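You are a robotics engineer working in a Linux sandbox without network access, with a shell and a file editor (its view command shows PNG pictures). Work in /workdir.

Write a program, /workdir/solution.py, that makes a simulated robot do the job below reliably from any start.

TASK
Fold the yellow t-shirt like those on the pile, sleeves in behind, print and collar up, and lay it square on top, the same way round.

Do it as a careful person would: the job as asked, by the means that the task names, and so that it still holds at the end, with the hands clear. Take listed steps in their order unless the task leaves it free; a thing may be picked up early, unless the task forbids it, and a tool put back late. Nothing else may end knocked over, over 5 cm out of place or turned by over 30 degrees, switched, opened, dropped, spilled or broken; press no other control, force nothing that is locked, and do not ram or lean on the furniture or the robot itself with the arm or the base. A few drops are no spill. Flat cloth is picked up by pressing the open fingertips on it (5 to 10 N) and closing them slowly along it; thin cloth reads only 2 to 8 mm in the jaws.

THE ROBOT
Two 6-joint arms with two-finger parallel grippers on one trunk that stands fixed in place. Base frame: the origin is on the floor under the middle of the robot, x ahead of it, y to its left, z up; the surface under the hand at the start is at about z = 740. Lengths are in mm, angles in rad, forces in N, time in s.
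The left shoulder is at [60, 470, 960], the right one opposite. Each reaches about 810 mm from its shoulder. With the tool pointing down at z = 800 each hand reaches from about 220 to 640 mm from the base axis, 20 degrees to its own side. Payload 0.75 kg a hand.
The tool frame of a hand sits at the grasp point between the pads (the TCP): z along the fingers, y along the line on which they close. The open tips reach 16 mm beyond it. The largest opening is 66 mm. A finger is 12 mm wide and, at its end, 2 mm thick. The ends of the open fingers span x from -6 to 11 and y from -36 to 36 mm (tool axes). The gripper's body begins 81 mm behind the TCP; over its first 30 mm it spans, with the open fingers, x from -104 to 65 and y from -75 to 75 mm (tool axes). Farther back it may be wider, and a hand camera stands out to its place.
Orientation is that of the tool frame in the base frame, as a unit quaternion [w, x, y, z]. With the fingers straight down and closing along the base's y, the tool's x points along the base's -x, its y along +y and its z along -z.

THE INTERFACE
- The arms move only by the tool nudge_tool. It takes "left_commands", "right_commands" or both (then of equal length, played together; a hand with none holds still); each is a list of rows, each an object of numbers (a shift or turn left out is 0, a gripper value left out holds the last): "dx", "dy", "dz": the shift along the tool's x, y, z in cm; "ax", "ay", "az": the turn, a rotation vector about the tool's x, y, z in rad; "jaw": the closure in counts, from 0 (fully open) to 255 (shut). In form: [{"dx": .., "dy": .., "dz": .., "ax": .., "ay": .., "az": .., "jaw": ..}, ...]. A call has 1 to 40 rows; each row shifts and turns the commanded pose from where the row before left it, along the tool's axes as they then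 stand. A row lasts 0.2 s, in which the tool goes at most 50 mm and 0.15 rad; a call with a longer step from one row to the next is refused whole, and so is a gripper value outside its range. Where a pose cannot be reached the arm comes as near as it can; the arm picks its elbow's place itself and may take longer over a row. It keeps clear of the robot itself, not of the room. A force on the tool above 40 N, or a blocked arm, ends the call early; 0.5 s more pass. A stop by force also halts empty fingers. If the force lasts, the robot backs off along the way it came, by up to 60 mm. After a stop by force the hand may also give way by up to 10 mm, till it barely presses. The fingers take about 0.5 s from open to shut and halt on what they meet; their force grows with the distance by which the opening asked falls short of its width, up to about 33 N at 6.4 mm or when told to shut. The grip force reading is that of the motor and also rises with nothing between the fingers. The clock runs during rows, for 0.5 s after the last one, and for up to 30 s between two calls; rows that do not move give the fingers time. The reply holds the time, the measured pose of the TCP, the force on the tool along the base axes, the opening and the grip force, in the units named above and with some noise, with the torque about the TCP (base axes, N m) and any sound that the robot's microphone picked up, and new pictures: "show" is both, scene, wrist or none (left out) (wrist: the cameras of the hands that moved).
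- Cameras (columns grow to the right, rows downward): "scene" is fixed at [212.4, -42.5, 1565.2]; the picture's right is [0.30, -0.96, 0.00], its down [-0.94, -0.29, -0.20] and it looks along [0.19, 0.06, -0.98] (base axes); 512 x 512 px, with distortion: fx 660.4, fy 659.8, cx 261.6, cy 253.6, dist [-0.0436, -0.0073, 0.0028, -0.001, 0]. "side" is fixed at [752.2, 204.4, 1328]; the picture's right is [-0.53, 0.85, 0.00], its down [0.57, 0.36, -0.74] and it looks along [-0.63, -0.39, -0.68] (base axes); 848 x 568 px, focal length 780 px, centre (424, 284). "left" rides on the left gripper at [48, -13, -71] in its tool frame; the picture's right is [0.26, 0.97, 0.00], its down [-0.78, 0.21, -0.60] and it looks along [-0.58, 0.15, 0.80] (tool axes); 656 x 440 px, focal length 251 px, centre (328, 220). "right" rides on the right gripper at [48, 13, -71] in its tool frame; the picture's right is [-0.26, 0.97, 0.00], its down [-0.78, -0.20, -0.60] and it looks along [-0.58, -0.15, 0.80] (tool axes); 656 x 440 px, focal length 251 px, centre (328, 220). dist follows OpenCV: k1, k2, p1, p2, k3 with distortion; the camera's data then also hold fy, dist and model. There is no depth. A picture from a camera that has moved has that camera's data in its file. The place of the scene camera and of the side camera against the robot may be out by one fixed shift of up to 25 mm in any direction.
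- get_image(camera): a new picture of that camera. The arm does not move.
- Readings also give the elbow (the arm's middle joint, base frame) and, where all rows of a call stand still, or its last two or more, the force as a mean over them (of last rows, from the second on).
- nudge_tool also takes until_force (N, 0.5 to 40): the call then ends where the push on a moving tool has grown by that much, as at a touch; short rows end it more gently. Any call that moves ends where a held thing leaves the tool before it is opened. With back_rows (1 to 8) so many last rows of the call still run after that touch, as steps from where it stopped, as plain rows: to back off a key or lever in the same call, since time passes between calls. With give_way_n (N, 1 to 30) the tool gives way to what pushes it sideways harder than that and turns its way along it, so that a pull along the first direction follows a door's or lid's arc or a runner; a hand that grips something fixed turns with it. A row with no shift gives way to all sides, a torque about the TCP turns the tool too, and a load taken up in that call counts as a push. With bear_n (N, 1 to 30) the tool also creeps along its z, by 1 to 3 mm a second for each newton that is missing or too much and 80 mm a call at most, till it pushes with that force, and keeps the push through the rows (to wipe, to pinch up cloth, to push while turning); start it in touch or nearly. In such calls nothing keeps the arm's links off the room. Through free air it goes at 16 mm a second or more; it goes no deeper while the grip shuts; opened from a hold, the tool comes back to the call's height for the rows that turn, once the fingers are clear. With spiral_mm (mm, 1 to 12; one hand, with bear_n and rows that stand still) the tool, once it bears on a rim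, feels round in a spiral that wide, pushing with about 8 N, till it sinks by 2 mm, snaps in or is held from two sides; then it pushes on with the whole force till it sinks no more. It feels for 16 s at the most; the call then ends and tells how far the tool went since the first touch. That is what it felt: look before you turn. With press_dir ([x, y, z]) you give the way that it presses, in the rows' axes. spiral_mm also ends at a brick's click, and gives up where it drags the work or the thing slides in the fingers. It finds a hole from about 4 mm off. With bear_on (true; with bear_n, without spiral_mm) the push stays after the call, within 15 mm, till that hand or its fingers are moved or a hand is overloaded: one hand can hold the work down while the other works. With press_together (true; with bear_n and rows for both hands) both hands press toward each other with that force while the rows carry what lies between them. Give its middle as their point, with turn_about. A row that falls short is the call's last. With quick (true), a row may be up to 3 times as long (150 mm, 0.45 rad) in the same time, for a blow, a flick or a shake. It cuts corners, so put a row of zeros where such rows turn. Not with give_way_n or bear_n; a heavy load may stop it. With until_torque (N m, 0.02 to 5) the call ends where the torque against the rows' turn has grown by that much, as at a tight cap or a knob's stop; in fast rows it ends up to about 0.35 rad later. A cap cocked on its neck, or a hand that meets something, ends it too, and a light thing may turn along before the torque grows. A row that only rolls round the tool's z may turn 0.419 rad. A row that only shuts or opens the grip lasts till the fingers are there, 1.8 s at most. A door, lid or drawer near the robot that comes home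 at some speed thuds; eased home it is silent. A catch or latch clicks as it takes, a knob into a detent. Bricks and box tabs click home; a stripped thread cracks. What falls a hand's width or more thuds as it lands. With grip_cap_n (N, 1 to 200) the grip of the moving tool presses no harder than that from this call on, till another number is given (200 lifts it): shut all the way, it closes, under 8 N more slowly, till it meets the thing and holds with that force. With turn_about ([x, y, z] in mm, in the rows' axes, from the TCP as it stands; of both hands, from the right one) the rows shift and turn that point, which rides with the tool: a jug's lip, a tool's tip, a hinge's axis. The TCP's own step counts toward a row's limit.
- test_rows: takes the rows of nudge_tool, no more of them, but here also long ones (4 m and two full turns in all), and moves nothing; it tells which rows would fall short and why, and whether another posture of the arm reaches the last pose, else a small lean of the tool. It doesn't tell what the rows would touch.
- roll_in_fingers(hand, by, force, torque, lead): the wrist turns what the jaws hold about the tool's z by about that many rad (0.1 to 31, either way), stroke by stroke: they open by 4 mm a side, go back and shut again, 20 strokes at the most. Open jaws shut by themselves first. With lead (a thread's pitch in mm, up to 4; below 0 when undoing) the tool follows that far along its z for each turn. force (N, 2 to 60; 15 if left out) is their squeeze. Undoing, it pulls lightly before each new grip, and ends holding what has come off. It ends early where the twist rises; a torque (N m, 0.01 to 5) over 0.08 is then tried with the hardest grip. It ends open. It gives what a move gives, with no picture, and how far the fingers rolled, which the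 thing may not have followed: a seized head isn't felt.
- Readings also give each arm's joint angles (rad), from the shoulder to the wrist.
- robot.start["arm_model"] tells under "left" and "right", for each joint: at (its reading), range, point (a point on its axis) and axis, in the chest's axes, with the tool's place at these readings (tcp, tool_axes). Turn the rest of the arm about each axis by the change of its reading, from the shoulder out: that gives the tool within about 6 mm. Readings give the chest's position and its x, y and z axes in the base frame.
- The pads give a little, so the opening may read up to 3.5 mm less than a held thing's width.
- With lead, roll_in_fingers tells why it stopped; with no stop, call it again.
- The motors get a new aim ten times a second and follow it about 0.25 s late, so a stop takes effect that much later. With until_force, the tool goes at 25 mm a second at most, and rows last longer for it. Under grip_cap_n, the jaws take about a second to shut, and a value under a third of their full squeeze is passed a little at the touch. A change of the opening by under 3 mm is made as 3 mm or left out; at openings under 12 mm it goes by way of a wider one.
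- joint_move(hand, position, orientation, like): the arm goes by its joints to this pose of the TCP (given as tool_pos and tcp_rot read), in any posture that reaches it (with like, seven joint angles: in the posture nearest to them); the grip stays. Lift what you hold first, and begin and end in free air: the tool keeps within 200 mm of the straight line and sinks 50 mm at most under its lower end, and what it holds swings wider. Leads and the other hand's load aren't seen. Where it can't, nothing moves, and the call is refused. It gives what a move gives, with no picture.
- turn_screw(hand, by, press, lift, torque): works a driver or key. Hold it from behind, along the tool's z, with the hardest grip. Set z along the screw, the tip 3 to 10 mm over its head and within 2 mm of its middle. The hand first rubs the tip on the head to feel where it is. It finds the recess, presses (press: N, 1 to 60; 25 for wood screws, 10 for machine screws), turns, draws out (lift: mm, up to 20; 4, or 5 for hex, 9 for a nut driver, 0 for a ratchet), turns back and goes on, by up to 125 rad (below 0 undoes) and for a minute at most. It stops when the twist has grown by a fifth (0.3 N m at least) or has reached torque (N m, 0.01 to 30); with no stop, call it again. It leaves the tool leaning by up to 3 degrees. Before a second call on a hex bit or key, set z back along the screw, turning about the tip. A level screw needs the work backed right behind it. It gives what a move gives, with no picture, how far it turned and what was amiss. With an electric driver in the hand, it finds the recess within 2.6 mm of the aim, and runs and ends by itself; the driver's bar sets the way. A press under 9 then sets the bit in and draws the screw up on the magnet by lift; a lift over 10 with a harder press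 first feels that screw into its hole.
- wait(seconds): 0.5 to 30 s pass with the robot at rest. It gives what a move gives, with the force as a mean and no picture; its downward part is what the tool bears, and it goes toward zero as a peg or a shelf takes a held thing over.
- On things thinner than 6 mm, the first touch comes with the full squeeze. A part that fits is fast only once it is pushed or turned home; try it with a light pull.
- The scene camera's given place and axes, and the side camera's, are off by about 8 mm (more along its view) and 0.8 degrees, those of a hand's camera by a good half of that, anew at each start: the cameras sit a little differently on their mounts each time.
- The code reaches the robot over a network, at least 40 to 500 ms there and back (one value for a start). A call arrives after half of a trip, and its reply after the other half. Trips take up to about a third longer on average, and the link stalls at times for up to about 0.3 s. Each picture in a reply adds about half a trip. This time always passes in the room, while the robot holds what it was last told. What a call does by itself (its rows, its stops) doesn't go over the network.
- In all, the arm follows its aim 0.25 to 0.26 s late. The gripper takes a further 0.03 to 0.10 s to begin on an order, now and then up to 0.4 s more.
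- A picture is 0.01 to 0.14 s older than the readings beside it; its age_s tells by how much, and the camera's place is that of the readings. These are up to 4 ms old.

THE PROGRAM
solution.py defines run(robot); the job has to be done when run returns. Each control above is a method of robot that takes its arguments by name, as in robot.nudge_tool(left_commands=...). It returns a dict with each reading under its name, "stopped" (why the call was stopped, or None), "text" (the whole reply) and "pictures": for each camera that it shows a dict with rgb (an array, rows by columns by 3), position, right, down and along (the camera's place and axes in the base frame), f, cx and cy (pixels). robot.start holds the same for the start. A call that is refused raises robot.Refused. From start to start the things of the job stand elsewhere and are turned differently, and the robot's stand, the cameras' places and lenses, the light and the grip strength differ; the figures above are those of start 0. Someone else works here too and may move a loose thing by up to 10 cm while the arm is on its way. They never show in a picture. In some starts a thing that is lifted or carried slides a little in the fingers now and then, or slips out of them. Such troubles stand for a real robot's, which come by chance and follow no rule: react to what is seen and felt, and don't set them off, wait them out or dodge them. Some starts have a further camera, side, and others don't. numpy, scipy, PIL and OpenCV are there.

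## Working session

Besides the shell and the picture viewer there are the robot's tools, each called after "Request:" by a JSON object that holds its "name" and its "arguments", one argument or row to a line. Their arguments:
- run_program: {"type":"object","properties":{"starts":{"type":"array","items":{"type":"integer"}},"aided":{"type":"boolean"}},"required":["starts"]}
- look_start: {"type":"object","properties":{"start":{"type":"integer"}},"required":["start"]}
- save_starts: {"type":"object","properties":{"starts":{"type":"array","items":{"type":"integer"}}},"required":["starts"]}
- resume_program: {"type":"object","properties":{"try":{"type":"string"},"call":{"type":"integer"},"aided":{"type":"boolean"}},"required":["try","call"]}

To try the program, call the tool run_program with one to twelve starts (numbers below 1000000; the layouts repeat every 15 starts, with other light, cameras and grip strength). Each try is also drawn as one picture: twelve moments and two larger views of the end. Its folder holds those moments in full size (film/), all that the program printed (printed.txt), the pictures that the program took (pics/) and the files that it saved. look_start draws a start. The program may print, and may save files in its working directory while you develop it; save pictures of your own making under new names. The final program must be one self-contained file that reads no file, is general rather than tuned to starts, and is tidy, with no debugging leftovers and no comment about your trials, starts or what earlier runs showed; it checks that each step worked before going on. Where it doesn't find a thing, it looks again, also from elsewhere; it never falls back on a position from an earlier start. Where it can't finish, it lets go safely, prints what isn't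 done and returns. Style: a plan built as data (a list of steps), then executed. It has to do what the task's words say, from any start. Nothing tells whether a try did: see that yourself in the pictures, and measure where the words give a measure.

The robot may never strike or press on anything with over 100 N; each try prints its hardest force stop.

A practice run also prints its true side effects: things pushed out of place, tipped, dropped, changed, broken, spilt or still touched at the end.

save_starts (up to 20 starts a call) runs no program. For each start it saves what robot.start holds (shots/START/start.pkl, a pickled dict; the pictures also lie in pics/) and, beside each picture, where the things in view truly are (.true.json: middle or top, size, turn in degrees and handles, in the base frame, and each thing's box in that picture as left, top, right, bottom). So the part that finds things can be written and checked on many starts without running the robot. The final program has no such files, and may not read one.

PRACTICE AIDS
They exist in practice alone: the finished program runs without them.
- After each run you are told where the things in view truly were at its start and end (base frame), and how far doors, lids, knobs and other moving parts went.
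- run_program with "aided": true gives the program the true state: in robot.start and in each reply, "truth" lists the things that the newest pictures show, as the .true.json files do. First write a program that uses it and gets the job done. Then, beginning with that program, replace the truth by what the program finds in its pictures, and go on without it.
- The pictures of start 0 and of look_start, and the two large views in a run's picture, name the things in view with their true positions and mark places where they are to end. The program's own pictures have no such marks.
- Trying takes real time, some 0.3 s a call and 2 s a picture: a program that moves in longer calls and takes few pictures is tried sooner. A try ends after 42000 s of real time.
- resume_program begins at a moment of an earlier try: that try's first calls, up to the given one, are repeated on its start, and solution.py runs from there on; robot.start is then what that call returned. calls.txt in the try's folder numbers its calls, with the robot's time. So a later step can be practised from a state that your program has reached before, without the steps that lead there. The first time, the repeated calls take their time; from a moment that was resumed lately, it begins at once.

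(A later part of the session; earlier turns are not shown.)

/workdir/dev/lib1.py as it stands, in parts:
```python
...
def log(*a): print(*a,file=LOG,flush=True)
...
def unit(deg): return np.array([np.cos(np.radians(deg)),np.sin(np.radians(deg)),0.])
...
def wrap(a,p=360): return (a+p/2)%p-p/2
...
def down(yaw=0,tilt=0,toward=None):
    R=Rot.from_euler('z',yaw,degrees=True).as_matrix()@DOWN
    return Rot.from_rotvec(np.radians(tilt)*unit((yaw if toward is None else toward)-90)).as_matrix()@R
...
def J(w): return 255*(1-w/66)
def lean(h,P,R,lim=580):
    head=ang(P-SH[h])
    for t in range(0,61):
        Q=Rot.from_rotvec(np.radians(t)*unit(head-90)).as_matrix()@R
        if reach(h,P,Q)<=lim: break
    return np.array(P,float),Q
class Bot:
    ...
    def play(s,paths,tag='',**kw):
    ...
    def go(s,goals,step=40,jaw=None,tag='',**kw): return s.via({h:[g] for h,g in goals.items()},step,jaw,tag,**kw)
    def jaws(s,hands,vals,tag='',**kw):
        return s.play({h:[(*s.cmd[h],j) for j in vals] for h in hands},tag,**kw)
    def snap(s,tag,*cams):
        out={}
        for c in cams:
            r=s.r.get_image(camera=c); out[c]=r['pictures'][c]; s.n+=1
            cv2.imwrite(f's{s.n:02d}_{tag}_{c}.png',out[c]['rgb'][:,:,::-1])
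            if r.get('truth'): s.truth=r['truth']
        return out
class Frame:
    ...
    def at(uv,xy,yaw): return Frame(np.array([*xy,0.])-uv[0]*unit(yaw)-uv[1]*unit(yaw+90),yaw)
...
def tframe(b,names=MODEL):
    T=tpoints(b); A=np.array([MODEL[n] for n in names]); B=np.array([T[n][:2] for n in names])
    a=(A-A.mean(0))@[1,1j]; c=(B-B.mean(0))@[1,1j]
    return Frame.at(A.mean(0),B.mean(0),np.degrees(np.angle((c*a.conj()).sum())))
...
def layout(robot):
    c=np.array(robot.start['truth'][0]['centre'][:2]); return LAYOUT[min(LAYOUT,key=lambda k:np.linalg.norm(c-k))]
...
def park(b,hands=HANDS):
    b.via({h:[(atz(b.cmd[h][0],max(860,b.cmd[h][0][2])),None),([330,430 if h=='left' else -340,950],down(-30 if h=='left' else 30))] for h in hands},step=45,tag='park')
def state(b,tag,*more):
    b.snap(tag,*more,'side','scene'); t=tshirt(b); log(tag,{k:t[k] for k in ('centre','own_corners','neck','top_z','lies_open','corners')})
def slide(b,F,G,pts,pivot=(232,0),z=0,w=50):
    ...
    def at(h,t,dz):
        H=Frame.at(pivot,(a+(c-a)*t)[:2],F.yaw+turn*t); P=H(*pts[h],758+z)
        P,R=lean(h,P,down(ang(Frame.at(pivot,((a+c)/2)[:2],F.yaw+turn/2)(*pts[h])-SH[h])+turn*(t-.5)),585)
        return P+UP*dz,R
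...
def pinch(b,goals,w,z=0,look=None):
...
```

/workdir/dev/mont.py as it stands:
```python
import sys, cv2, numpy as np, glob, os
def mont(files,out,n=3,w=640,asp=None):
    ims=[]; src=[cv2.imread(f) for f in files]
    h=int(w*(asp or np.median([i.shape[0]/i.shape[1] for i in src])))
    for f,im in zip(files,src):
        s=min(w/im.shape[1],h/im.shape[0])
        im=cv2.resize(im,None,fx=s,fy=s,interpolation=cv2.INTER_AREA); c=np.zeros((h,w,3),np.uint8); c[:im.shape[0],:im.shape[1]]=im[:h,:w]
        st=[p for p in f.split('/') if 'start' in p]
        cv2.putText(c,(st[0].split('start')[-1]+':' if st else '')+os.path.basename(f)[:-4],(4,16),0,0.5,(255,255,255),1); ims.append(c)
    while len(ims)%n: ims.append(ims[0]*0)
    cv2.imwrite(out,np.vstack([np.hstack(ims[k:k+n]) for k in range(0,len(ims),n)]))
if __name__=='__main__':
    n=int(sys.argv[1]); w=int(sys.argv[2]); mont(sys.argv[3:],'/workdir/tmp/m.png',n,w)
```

View /workdir/tmp/m.png

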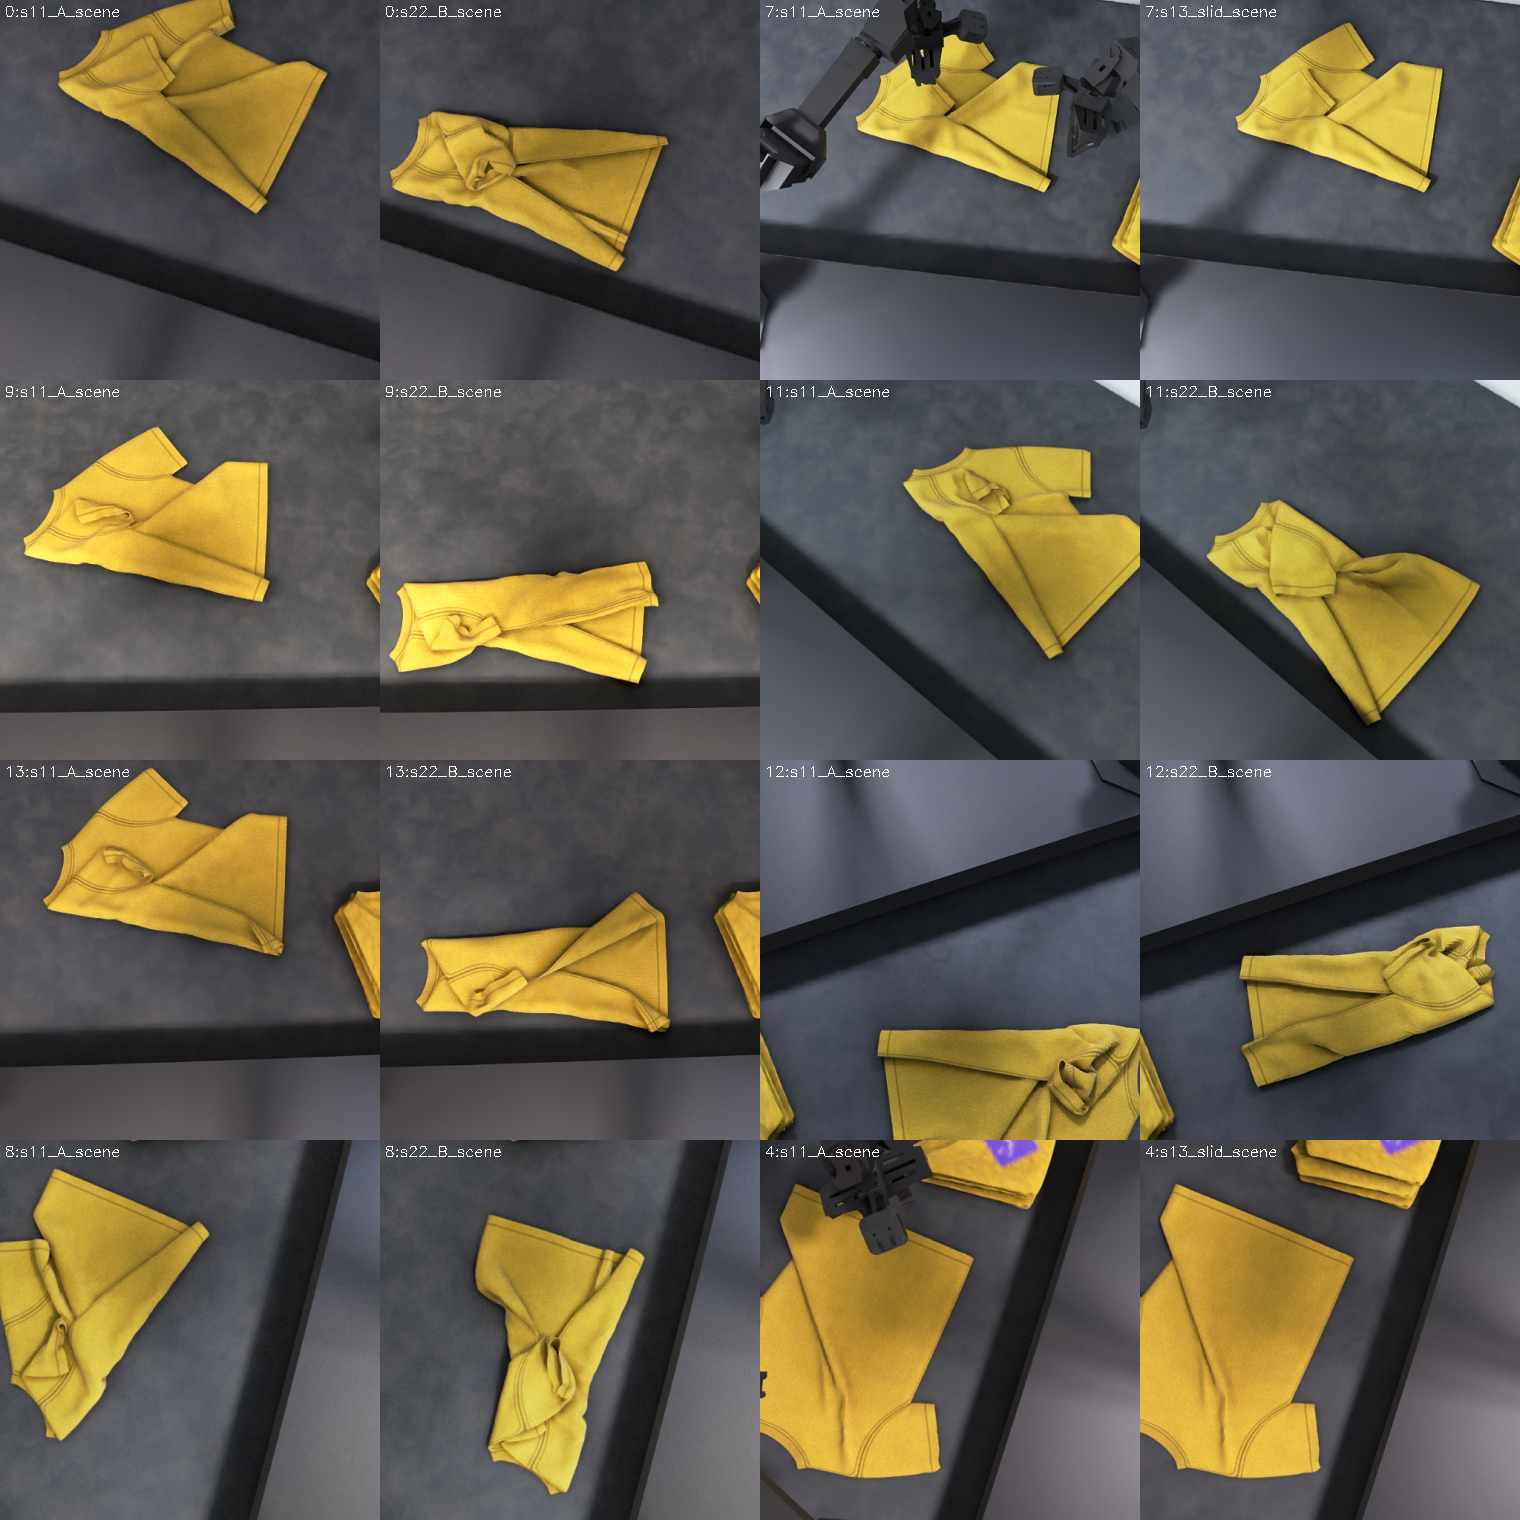

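```bash
cd /workdir; F=""; for s in 0 7 9 11 13 12 8 4; do F="$F $(ls runs/005_start$s/s*_turned_scene.png)"; done; python3 dev/mont.py 4 330 $F; grep -A2 -E "^\[(close|half|out)\]" runs/005_start{7,4}/log.txt | cut -c20-190 | head -40
cat > dev/fe.py <<'EOF'
import numpy as np, cv2, scipy.sparse as sp, scipy.sparse.linalg as sl
HALF=[(0,169),(272,169),(257,210),(350,256),(422,140),(463,55),(448,0)]
POLY=np.array(HALF+[(u,-v) for u,v in HALF[-2::-1]],np.float32)
class FE:
    def __init__(s,poly=POLY,h=16,shear=1.0,wt=None):
        s.h=h; cells=[(i,j) for i in range(0,32) for j in range(-18,18) if cv2.pointPolygonTest(poly,((i+.5)*h,(j+.5)*h),False)>0]
        idx={}; 
        for i,j in cells:
            for d in ((0,0),(1,0),(1,1),(0,1)): idx.setdefault((i+d[0],j+d[1]),len(idx))
        s.X=np.array(list(idx))*h*1.; s.el=np.array([[idx[i+a,j+c] for a,c in ((0,0),(1,0),(1,1),(0,1))] for i,j in cells]); n=len(idx); s.n=n
        s.D=np.array([[1,.2,0],[.2,1,0],[0,0,.4*shear]])
        def dN(x,y): return np.array([[-(1-y),1-y,y,-y],[-(1-x),-x,x,1-x]])/h
        def B(x,y):
            d=dN(x,y); b=np.zeros((3,8)); b[0,::2]=d[0]; b[1,1::2]=d[1]; b[2,::2]=d[1]; b[2,1::2]=d[0]; return b
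        gp=[(a,c) for a in (.211,.789) for c in (.211,.789)]
        ke=sum(B(*g).T@s.D@B(*g) for g in gp)*h*h/4; s.B=B(.5,.5)
        s.g=[sum(np.outer(dN(*g)[a],dN(*g)[c]) for g in gp)*h*h/4 for a,c in ((0,0),(1,1),(0,1))]
        s.dof=np.stack([2*s.el,2*s.el+1],-1).reshape(-1,8)
        s.K=sp.coo_matrix((np.tile(ke.ravel(),len(cells)),(np.repeat(s.dof,8,1).ravel(),np.tile(s.dof,8).ravel()))).tocsc()
        s.m=np.bincount(s.el.ravel(),minlength=n)*h*h/4
        if wt: s.m=s.m*wt(s.X)
        rows=[]
        for (i,j),k in idx.items():
            for a,c in ((1,0),(0,1)):
                if (i-a,j-c) in idx and (i+a,j+c) in idx: rows.append(([idx[i-a,j-c],k,idx[i+a,j+c]],[1,-2,1]))
        for e in s.el: rows.append((list(e),np.array([1,-1,1,-1])*2**.5))
        C=sp.coo_matrix((np.concatenate([r[1] for r in rows]),(np.concatenate([[k]*len(r[0]) for k,r in enumerate(rows)]),np.concatenate([r[0] for r in rows]))))
        s.KB=(C.T@C/h**2+sp.diags(s.m/35.**4)).tocsc()
    def risk(s,pts,centre=None,sign=1,move=None,full=False):
        X=s.X
        v=np.tile(move,(s.n,1))*1. if move is not None else sign*np.stack([-(X[:,1]-centre[1]),X[:,0]-centre[0]],1)
        f=-(v/(np.linalg.norm(v,axis=1,keepdims=True)+1e-6)*s.m[:,None]).ravel()
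        k=np.zeros(s.n)
        for p in pts: k[np.argsort(np.linalg.norm(X-p,axis=1))[:2]]=10
        u=sl.spsolve(s.K+sp.diags(np.repeat(k,2)),f); sig=u[s.dof]@s.B.T@s.D
        ge=sig[:,0,None,None]*s.g[0]+sig[:,1,None,None]*s.g[1]+sig[:,2,None,None]*(s.g[2]+s.g[2].T)
        G=sp.coo_matrix((-ge.ravel(),(np.repeat(s.el,4,1).ravel(),np.tile(s.el,4).ravel()))).tocsc()
        w,V=sl.eigsh(G,1,s.KB+sp.diags(k*1e-1),which='LA',tol=1e-3)
        return (w[0]/35**2,X[np.argmax(abs(V[:,0]))]) if full else w[0]/35**2
if __name__=='__main__':
    for sh in (1,.1):
        fe=FE(shear=sh)
        print('ok  ',fe.risk([(300,-130),(140,130)],(220,0),-1,full=True))
        print('fail',fe.risk([(110,-50),(350,50)],(232,0),1,full=True))
        print('mirror ok',fe.risk([(300,130),(140,-130)],(220,0),1,full=True))
        print('push',fe.risk([(30,-120),(30,120)],move=(1,0),full=True),'pull',fe.risk([(30,-120),(30,120)],move=(-1,0)),'mid',fe.risk([(250,-130),(250,130)],move=(1,0)))
        res=[]
        for a in [(u,v) for u in (30,80,130,200,280) for v in (-150,-110,-50,0)]:
            for c in [(u,v) for u in (200,280,330,380) for v in (0,60,110,150,200) if cv2.pointPolygonTest(POLY,(u,v),True)>12]:
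                res.append((round(fe.risk([a,c],(232,0),1)),a,c))
        print(sorted(res)[:14])
EOF
python3 dev/fe.py
```

```text
.txt:[close] t=24.1 wall=3164 
.txt-    right [ 315.5 -112.6  752.8] err [ 2.7 -2.9  0.8] rot [-0.6  0.1 -0. ] F [-1.7, -4.7, 10.1] open 0.0 16.1 r440
.txt-    left [305.  194.  758.7] err [ 3.5 -0.6  6.7] rot [ 0.1  0.1 -0.1] F [-0.7, 1.0, 9.2] open 4.8 6.5 r366
.txt:[half] t=27.4 wall=3246 
.txt-    right [ 367.3 -125.1  804.5] err [-3.9 -3.4 -4.8] rot [-0.9  0.2  0.2] F [-5.9, -4.7, 1.6] open 0.0 15.6 r493
.txt-    left [425.1 173.5 863.9] err [-0.7  0.9 -1.7] rot [ 0.8  0.9 -0.1] F [-6.2, 3.9, 0.5] open 4.5 6.2 r520

.txt:[out] t=34.1 wall=3347 
.txt-    left [548.9 147.6 789.3] err [ -7.8  -0.7 -12.7] rot [ 0.7  1.  -0.9] F [-7.6, 5.1, 2.1] open 21.6 0.1 r605
.txt-    right [ 430.8 -136.9  786.5] err [ -6.3  -3.  -15.5] rot [-1.3  1.6  0.8] F [-2.3, -1.1, -2.4] open 22.1 0.0 r561

.txt:[close] t=50.4 wall=3378 
.txt-    right [ 530.9 -249.4  853.7] err [-116.6 -120.7  101.7] rot [ 6.4 26.1 11.1] F [13.9, 4.9, -0.8] open 0.0 16.1 r679
.txt-    left [558.6 192.7 885.2] err [-249.8  129.   133.2] rot [-5.8  9.4 -3.9] F [11.9, -5.5, -0.6] open 0.0 15.9 r852

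.txt:[close] t=25.6 wall=3150 
.txt-    right [ 315.5 -102.2  757.9] err [ 1.2 -2.6  5.9] rot [-0.5  0.4  0.2] F [-1.7, -3.7, 10.1] open 0.0 25.5 r449
.txt-    left [286.6 230.9 757.4] err [1.6 0.7 5.4] rot [-0.1 -0.1 -0.1] F [1.7, -0.1, 8.5] open 1.4 1.6 r329
.txt:[half] t=29.3 wall=3212 
.txt-    right [ 369.9 -114.2  812.6] err [-4.4 -3.3 -1.9] rot [-1.1  0.8  0. ] F [-5.9, -5.8, 1.7] open 0.0 25.9 r494
.txt-    left [418.4 210.1 880.4] err [-7.   1.6 -3.2] rot [0.7 0.7 0.1] F [-6.7, 4.5, -0.6] open 0.8 0.0 r488

.txt:[out] t=37.3 wall=3235 
.txt-    left [570.5 181.7 806.1] err [-3.9 -3.   4.1] rot [ 0.1  0.2 -0.9] F [-9.8, 4.5, 5.2] open 21.8 0.1 r604
.txt-    right [ 434.9 -124.8  788.5] err [ -8.2  -2.9 -13.5] rot [-1.6  2.   0.6] F [-2.1, -1.8, -2.7] open 22.1 0.1 r553

.txt:[close] t=54.5 wall=3262 
.txt-    right [ 438.6 -117.2  881.6] err [-268.1   60.3  129.6] rot [13.4 10.9 88.2] F [3.2, 1.9, 1.8] open 0.0 25.5 r710
.txt-    left [565.7 202.5 869.5] err [-263.4   82.9  117.5] rot [-1.   8.   4.9] F [10.5, -5.7, -1.0] open 0.0 25.9 r845
ok   (np.float64(111.61260972327702), array([192., 176.]))
fail (np.float64(98.51030946817498), array([128., -80.]))
mirror ok (np.float64(111.61260972327673), array([ 192., -176.]))
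push (np.float64(210.94176661743992), array([ 80., 176.])) pull 68.54760897344937 mid 78.14433718580143
[(83, (80, -110), (380, 60)), (83, (80, -50), (380, 60)), (84, (80, -50), (380, 110)), (85, (80, -110), (380, 110)), (87, (80, -50), (330, 200)), (88, (80, -110), (330, 200)), (88, (80, -50), (380, 150)), (91, (30, -50), (380, 0)), (91, (80, -110), (380, 150)), (92, (80, 0), (380, 0)), (93, (130, -110), (380, 110)), (94, (80, -150), (380, 0)), (94, (80, 0), (380, 150)), (96, (130, -50), (380, 110))]
ok   (np.float64(118.86971170041208), array([192., 176.]))
fail (np.float64(117.42536169416654), array([304.,  64.]))
mirror ok (np.float64(118.86971171552541), array([ 192., -176.]))
push (np.float64(233.68964752909443), array([ 80., 128.])) pull 48.54048102171032 mid 89.31911915169786
[(90, (30, -50), (380, 0)), (99, (80, -110), (380, 110)), (99, (80, 0), (380, 150)), (100, (30, -50), (380, 60)), (100, (30, -50), (380, 150)), (100, (80, -50), (380, 110)), (100, (80, 0), (380, 0)), (101, (30, -50), (380, 110)), (101, (80, -110), (380, 60)), (103, (80, -50), (380, 60)), (103, (80, 0), (380, 110)), (104, (30, -50), (330, 200)), (104, (80, -50), (330, 200)), (105, (80, 0), (330, 200))]
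```

View /workdir/tmp/m.png

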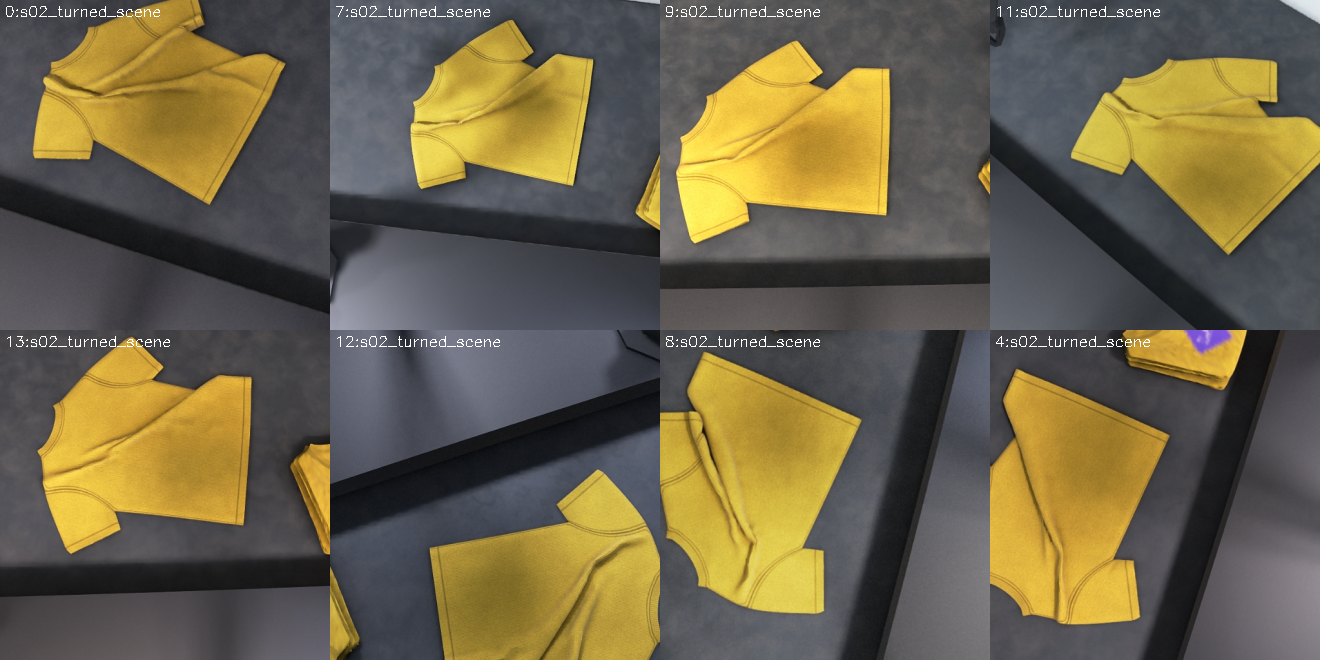

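```bash
cd /workdir; F=""; for s in 7 9 12; do F="$F $(ls runs/005_start$s/s0{3,5,9}_*right.png runs/005_start$s/s0{4,6,8}_*left.png | sort -t_ -k4,4r -k2,2)"; done; python3 dev/mont.py 6 320 $F
```

```text
(no output)
```

View /workdir/tmp/m.png

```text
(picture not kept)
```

```bash
cd /workdir; cat > dev/e5.py <<'EOF'
ROT={0:{'right':(140,-130),'left':(300,130)},9:{'right':(45,-130),'left':(300,195)},2:{'right':(60,-135),'left':(385,130)},1:{'right':(130,-135),'left':(330,200)}}
# hem angle, hem opening, hem end tilt, sleeve grip, opening, end tilt
SEQ={3:(0,28,0,'mid',28,0),14:(0,28,30,'mid',28,25),10:(45,28,15,'tip',28,15),4:(0,40,15,'mid',40,15),8:(45,40,30,'mid',22,0),11:(90,28,0,'low',28,0),12:(0,28,15,'mid',28,-20)}
def fold1(b,h,F,sg,g,cdir,w,tilt,tag,lean0=0,end=None,line=90):
    out=F.yaw+sg*90
    yaw=wrap(F.yaw+sg*cdir+90,180)
    R=down(yaw,lean0,yaw+180)
    P=F(g[0],sg*g[1])
    pinch(b,{h:(P+16*R[:,2]*[-1,-1,0],R)},w,look=tag)
    n=20; D=g[1]-line; pts=[]
    for t in np.arange(1,n+1)/n:
        s=np.cos(np.pi*t); vv=line+D*s+(-3+6*t); hh=(D*0.85-w/2+8)*(np.sin(np.pi*t)*.6+.4*(1-abs(s)))
        P=F(g[0],sg*vv,760+hh+12*t)+16*R[:,2]*[-1,-1,0]
        Q=Rot.from_rotvec(np.radians(tilt*t)*unit(out-90)).as_matrix()@R
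        pts.append((*lean(h,P,Q,590),None))
    b.play({h:pts},'fold'); b.snap(tag+'end',h)
    b.jaws([h],[J(22)],'open')
    b.go({h:(b.cmd[h][0]-40*b.cmd[h][1][:,2],None)},step=14,tag='out')
def run(robot):
    b=Bot(robot); L=layout(robot)
    if L in ROT:
        slide(b,tframe(b),Frame.at((232,0),(490,60),90),ROT[L],w=66)
        park(b); state(b,'B'); return
    ha,w,tilt,kind,w2,tilt2=SEQ[L]; log(SEQ[L])
    b.go({'right':([330,-340,950],down(30))})
    F=tframe(b); m=7+w/2
    hem={0:(14,169-m),45:(0.707*(m+10),169-0.707*(m+10)),90:(m,169-13)}[ha]
    fold1(b,'left',F,1,hem,90+ha,w,tilt,'H',lean0=25)
    park(b,['left']); state(b,'A')
    F=tframe(b,('hemR','tipL','tipR','neck')); m=7+w2/2; cn=np.array([-.443,.896]); ca=np.array([.896,.443])
    sl=np.array([303,233])-m*cn+{'mid':0,'tip':30,'low':-20}[kind]*ca
    fold1(b,'left',F,1,sl,116,w2,tilt2,'S')
    park(b,['left']); state(b,'B')
EOF
cat dev/lib1.py dev/e5.py > solution.py
```

```text
(no output)
```

Request:
{"name": "run_program", "arguments": {
  "starts": [0,9,2,1,3,14,10,4,8,11,12],
  "aided": true
}}

```text
start 0: the program ran to its end; ended at 13 s after 5 calls; force stops 0; side effects: none; picture: runs/006_start0/film.png
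truly, at the start (base frame, mm): yellow t-shirt middle [450.0, 47.0, 742.0], its own corners (two of the hem, then the upper outer ends) [[217.0, -118.0, 742.0], [220.0, 215.0, 742.0], [567.0, 298.0, 743.0], [563.0, -207.0, 743.0]], the middle of its top edge [653.0, 45.0, 742.0], 100% lying open; folded yellow t-shirt middle [393.0, -441.0, 792.0], turned -79.0 degrees; folded yellow t-shirt middle [405.0, -435.0, 771.0], turned -78.0 degrees; folded yellow t-shirt middle [398.0, -431.0, 750.0], turned -81.0 degrees
truly, at the end (base frame, mm): yellow t-shirt middle [495.0, 32.0, 746.0], its own corners (two of the hem, then the upper outer ends) [[639.0, -169.0, 742.0], [310.0, -131.0, 742.0], [296.0, 226.0, 742.0], [716.0, -35.0, 741.0]], the middle of its top edge [559.0, 179.0, 742.0], 83% lying open; folded yellow t-shirt middle [393.0, -441.0, 792.0], turned -79.0 degrees; folded yellow t-shirt middle [405.0, -435.0, 771.0], turned -78.0 degrees; folded yellow t-shirt middle [398.0, -431.0, 750.0], turned -81.0 degrees

start 9: the program ran to its end; ended at 12 s after 5 calls; force stops 0; side effects: none; picture: runs/006_start9/film.png
truly, at the start (base frame, mm): yellow t-shirt middle [429.0, 23.0, 742.0], its own corners (two of the hem, then the upper outer ends) [[181.0, -117.0, 742.0], [217.0, 214.0, 742.0], [569.0, 261.0, 742.0], [515.0, -240.0, 743.0]], the middle of its top edge [631.0, 1.0, 742.0], 100% lying open; folded yellow t-shirt middle [339.0, -400.0, 792.0], turned -69.0 degrees; folded yellow t-shirt middle [350.0, -401.0, 771.0], turned -68.0 degrees; folded yellow t-shirt middle [342.0, -396.0, 750.0], turned -70.0 degrees
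truly, at the end (base frame, mm): yellow t-shirt middle [485.0, 51.0, 743.0], its own corners (two of the hem, then the upper outer ends) [[624.0, -184.0, 742.0], [295.0, -155.0, 742.0], [253.0, 199.0, 742.0], [746.0, 107.0, 742.0]], the middle of its top edge [517.0, 244.0, 742.0], 100% lying open; folded yellow t-shirt middle [339.0, -400.0, 792.0], turned -69.0 degrees; folded yellow t-shirt middle [350.0, -401.0, 771.0], turned -68.0 degrees; folded yellow t-shirt middle [342.0, -396.0, 750.0], turned -70.0 degrees

start 2: the program ran to its end; ended at 13 s after 5 calls; force stops 0; side effects: none; picture: runs/006_start2/film.png
truly, at the start (base frame, mm): yellow t-shirt middle [441.0, -34.0, 742.0], its own corners (two of the hem, then the upper outer ends) [[199.0, -184.0, 742.0], [221.0, 148.0, 742.0], [573.0, 210.0, 743.0], [538.0, -293.0, 743.0]], the middle of its top edge [643.0, -47.0, 742.0], 100% lying open; folded yellow t-shirt middle [368.0, -488.0, 792.0], turned -88.0 degrees; folded yellow t-shirt middle [380.0, -488.0, 771.0], turned -87.0 degrees; folded yellow t-shirt middle [373.0, -484.0, 750.0], turned -89.0 degrees
truly, at the end (base frame, mm): yellow t-shirt middle [524.0, -2.0, 748.0], its own corners (two of the hem, then the upper outer ends) [[653.0, -172.0, 742.0], [325.0, -122.0, 742.0], [398.0, 246.0, 743.0], [695.0, -143.0, 744.0]], the middle of its top edge [623.0, 102.0, 742.0], 73% lying open; folded yellow t-shirt middle [368.0, -488.0, 792.0], turned -88.0 degrees; folded yellow t-shirt middle [380.0, -488.0, 771.0], turned -87.0 degrees; folded yellow t-shirt middle [373.0, -484.0, 750.0], turned -89.0 degrees

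start 1: the program ran to its end; ended at 12 s after 5 calls; force stops 0; side effects: none; picture: runs/006_start1/film.png
truly, at the start (base frame, mm): yellow t-shirt middle [427.0, -38.0, 742.0], its own corners (two of the hem, then the upper outer ends) [[200.0, -210.0, 742.0], [192.0, 123.0, 742.0], [536.0, 217.0, 743.0], [548.0, -288.0, 743.0]], the middle of its top edge [630.0, -33.0, 742.0], 100% lying open; folded yellow t-shirt middle [373.0, -454.0, 792.0], turned -113.0 degrees; folded yellow t-shirt middle [380.0, -459.0, 771.0], turned -112.0 degrees; folded yellow t-shirt middle [376.0, -449.0, 750.0], turned -114.0 degrees
truly, at the end (base frame, mm): yellow t-shirt middle [494.0, 31.0, 745.0], its own corners (two of the hem, then the upper outer ends) [[670.0, -154.0, 742.0], [340.0, -166.0, 742.0], [258.0, 188.0, 743.0], [734.0, 33.0, 742.0]], the middle of its top edge [524.0, 199.0, 742.0], 89% lying open; folded yellow t-shirt middle [373.0, -454.0, 792.0], turned -113.0 degrees; folded yellow t-shirt middle [380.0, -459.0, 771.0], turned -112.0 degrees; folded yellow t-shirt middle [376.0, -449.0, 750.0], turned -114.0 degrees

start 3: the program ran to its end; ended at 37 s after 25 calls; force stops 0; side effects: none; picture: runs/006_start3/film.png
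truly, at the start (base frame, mm): yellow t-shirt middle [462.0, 154.0, 742.0], its own corners (two of the hem, then the upper outer ends) [[279.0, -65.0, 742.0], [196.0, 257.0, 742.0], [510.0, 426.0, 743.0], [636.0, -62.0, 743.0]], the middle of its top edge [658.0, 204.0, 742.0], 100% lying open; folded yellow t-shirt middle [412.0, -341.0, 792.0], turned -100.0 degrees; folded yellow t-shirt middle [421.0, -351.0, 771.0], turned -99.0 degrees; folded yellow t-shirt middle [416.0, -345.0, 750.0], turned -101.0 degrees
truly, at the end (base frame, mm): yellow t-shirt middle [468.0, 127.0, 745.0], its own corners (two of the hem, then the upper outer ends) [[282.0, -63.0, 742.0], [245.0, 252.0, 742.0], [565.0, 189.0, 763.0], [639.0, -53.0, 742.0]], the middle of its top edge [652.0, 214.0, 742.0], 80% lying open; folded yellow t-shirt middle [412.0, -341.0, 792.0], turned -100.0 degrees; folded yellow t-shirt middle [416.0, -345.0, 750.0], turned -101.0 degrees

start 14: the program ran to its end; ended at 39 s after 25 calls; force stops 0; side effects: none; picture: runs/006_start14/film.png
truly, at the start (base frame, mm): yellow t-shirt middle [462.0, 153.0, 742.0], its own corners (two of the hem, then the upper outer ends) [[276.0, -63.0, 742.0], [198.0, 261.0, 742.0], [515.0, 426.0, 743.0], [633.0, -65.0, 743.0]], the middle of its top edge [659.0, 201.0, 742.0], 100% lying open; folded yellow t-shirt middle [462.0, -299.0, 792.0], turned -97.0 degrees; folded yellow t-shirt middle [471.0, -307.0, 771.0], turned -96.0 degrees; folded yellow t-shirt middle [466.0, -303.0, 750.0], turned -99.0 degrees
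truly, at the end (base frame, mm): yellow t-shirt middle [467.0, 129.0, 745.0], its own corners (two of the hem, then the upper outer ends) [[277.0, -59.0, 742.0], [249.0, 254.0, 743.0], [543.0, 200.0, 769.0], [634.0, -54.0, 742.0]], the middle of its top edge [651.0, 212.0, 742.0], 79% lying open; folded yellow t-shirt middle [462.0, -299.0, 792.0], turned -97.0 degrees; folded yellow t-shirt middle [471.0, -307.0, 771.0], turned -96.0 degrees; folded yellow t-shirt middle [466.0, -303.0, 750.0], turned -99.0 degrees

start 10: the program ran to its end; ended at 51 s after 25 calls; force stops 0; side effects: none; picture: runs/006_start10/film.png
truly, at the start (base frame, mm): yellow t-shirt middle [447.0, 139.0, 742.0], its own corners (two of the hem, then the upper outer ends) [[228.0, -43.0, 742.0], [204.0, 289.0, 742.0], [544.0, 399.0, 743.0], [580.0, -104.0, 743.0]], the middle of its top edge [649.0, 154.0, 742.0], 100% lying open; folded yellow t-shirt middle [399.0, -294.0, 792.0], turned -95.0 degrees; folded yellow t-shirt middle [409.0, -300.0, 771.0], turned -94.0 degrees; folded yellow t-shirt middle [403.0, -296.0, 750.0], turned -96.0 degrees
truly, at the end (base frame, mm): yellow t-shirt middle [438.0, 111.0, 745.0], its own corners (two of the hem, then the upper outer ends) [[223.0, -41.0, 742.0], [220.0, 178.0, 757.0], [527.0, 117.0, 753.0], [579.0, -93.0, 742.0]], the middle of its top edge [632.0, 168.0, 742.0], 78% lying open; folded yellow t-shirt middle [399.0, -294.0, 792.0], turned -95.0 degrees; folded yellow t-shirt middle [409.0, -300.0, 771.0], turned -94.0 degrees; folded yellow t-shirt middle [403.0, -296.0, 750.0], turned -96.0 degrees

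start 4: the program ran to its end; ended at 45 s after 25 calls; force stops 0; side effects: none; picture: runs/006_start4/film.png
truly, at the start (base frame, mm): yellow t-shirt middle [470.0, 106.0, 742.0], its own corners (two of the hem, then the upper outer ends) [[233.0, -53.0, 742.0], [244.0, 280.0, 742.0], [593.0, 354.0, 743.0], [576.0, -150.0, 743.0]], the middle of its top edge [673.0, 99.0, 742.0], 100% lying open; folded yellow t-shirt middle [351.0, -304.0, 792.0], turned -88.0 degrees; folded yellow t-shirt middle [364.0, -303.0, 771.0], turned -87.0 degrees; folded yellow t-shirt middle [357.0, -300.0, 750.0], turned -89.0 degrees
truly, at the end (base frame, mm): yellow t-shirt middle [471.0, 79.0, 745.0], its own corners (two of the hem, then the upper outer ends) [[238.0, -45.0, 742.0], [295.0, 240.0, 742.0], [565.0, 87.0, 779.0], [585.0, -137.0, 742.0]], the middle of its top edge [671.0, 115.0, 742.0], 77% lying open; folded yellow t-shirt middle [351.0, -304.0, 792.0], turned -88.0 degrees; folded yellow t-shirt middle [364.0, -303.0, 771.0], turned -87.0 degrees; folded yellow t-shirt middle [357.0, -300.0, 750.0], turned -89.0 degrees

start 8: the program ran to its end; ended at 48 s after 25 calls; force stops 0; side effects: none; picture: runs/006_start8/film.png
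truly, at the start (base frame, mm): yellow t-shirt middle [439.0, 106.0, 742.0], its own corners (two of the hem, then the upper outer ends) [[205.0, -57.0, 742.0], [211.0, 276.0, 742.0], [559.0, 356.0, 743.0], [549.0, -149.0, 743.0]], the middle of its top edge [642.0, 102.0, 742.0], 100% lying open; folded yellow t-shirt middle [465.0, -332.0, 792.0], turned -69.0 degrees; folded yellow t-shirt middle [476.0, -333.0, 771.0], turned -68.0 degrees; folded yellow t-shirt middle [469.0, -328.0, 750.0], turned -70.0 degrees
truly, at the end (base frame, mm): yellow t-shirt middle [423.0, 115.0, 743.0], its own corners (two of the hem, then the upper outer ends) [[187.0, -39.0, 742.0], [230.0, 175.0, 751.0], [530.0, 367.0, 742.0], [533.0, -136.0, 742.0]], the middle of its top edge [622.0, 116.0, 742.0], 96% lying open; folded yellow t-shirt middle [465.0, -332.0, 792.0], turned -69.0 degrees; folded yellow t-shirt middle [476.0, -333.0, 771.0], turned -68.0 degrees; folded yellow t-shirt middle [469.0, -328.0, 750.0], turned -70.0 degrees

start 11: the program ran to its end; ended at 38 s after 25 calls; force stops 0; side effects: none; picture: runs/006_start11/film.png
truly, at the start (base frame, mm): yellow t-shirt middle [459.0, 93.0, 742.0], its own corners (two of the hem, then the upper outer ends) [[229.0, -75.0, 742.0], [227.0, 258.0, 742.0], [572.0, 346.0, 743.0], [576.0, -159.0, 743.0]], the middle of its top edge [662.0, 94.0, 742.0], 100% lying open; folded yellow t-shirt middle [421.0, -396.0, 792.0], turned -105.0 degrees; folded yellow t-shirt middle [430.0, -405.0, 771.0], turned -103.0 degrees; folded yellow t-shirt middle [425.0, -396.0, 750.0], turned -106.0 degrees
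truly, at the end (base frame, mm): yellow t-shirt middle [459.0, 93.0, 742.0], its own corners (two of the hem, then the upper outer ends) [[229.0, -75.0, 742.0], [227.0, 258.0, 742.0], [572.0, 346.0, 743.0], [576.0, -159.0, 743.0]], the middle of its top edge [662.0, 94.0, 742.0], 100% lying open; folded yellow t-shirt middle [421.0, -396.0, 792.0], turned -105.0 degrees; folded yellow t-shirt middle [430.0, -405.0, 771.0], turned -103.0 degrees; folded yellow t-shirt middle [425.0, -396.0, 750.0], turned -106.0 degrees

start 12: the program ran to its end; ended at 48 s after 25 calls; force stops 0; side effects: none; picture: runs/006_start12/film.png
truly, at the start (base frame, mm): yellow t-shirt middle [437.0, 91.0, 742.0], its own corners (two of the hem, then the upper outer ends) [[192.0, -55.0, 742.0], [222.0, 277.0, 742.0], [574.0, 331.0, 743.0], [525.0, -169.0, 742.0]], the middle of its top edge [639.0, 72.0, 742.0], 100% lying open; folded yellow t-shirt middle [352.0, -350.0, 792.0], turned -84.0 degrees; folded yellow t-shirt middle [365.0, -345.0, 771.0], turned -83.0 degrees; folded yellow t-shirt middle [358.0, -342.0, 750.0], turned -86.0 degrees
truly, at the end (base frame, mm): yellow t-shirt middle [432.0, 65.0, 745.0], its own corners (two of the hem, then the upper outer ends) [[191.0, -43.0, 742.0], [222.0, 208.0, 747.0], [540.0, 67.0, 768.0], [524.0, -164.0, 742.0]], the middle of its top edge [637.0, 77.0, 742.0], 78% lying open; folded yellow t-shirt middle [352.0, -350.0, 792.0], turned -84.0 degrees; folded yellow t-shirt middle [365.0, -345.0, 771.0], turned -83.0 degrees; folded yellow t-shirt middle [358.0, -342.0, 750.0], turned -86.0 degrees
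```

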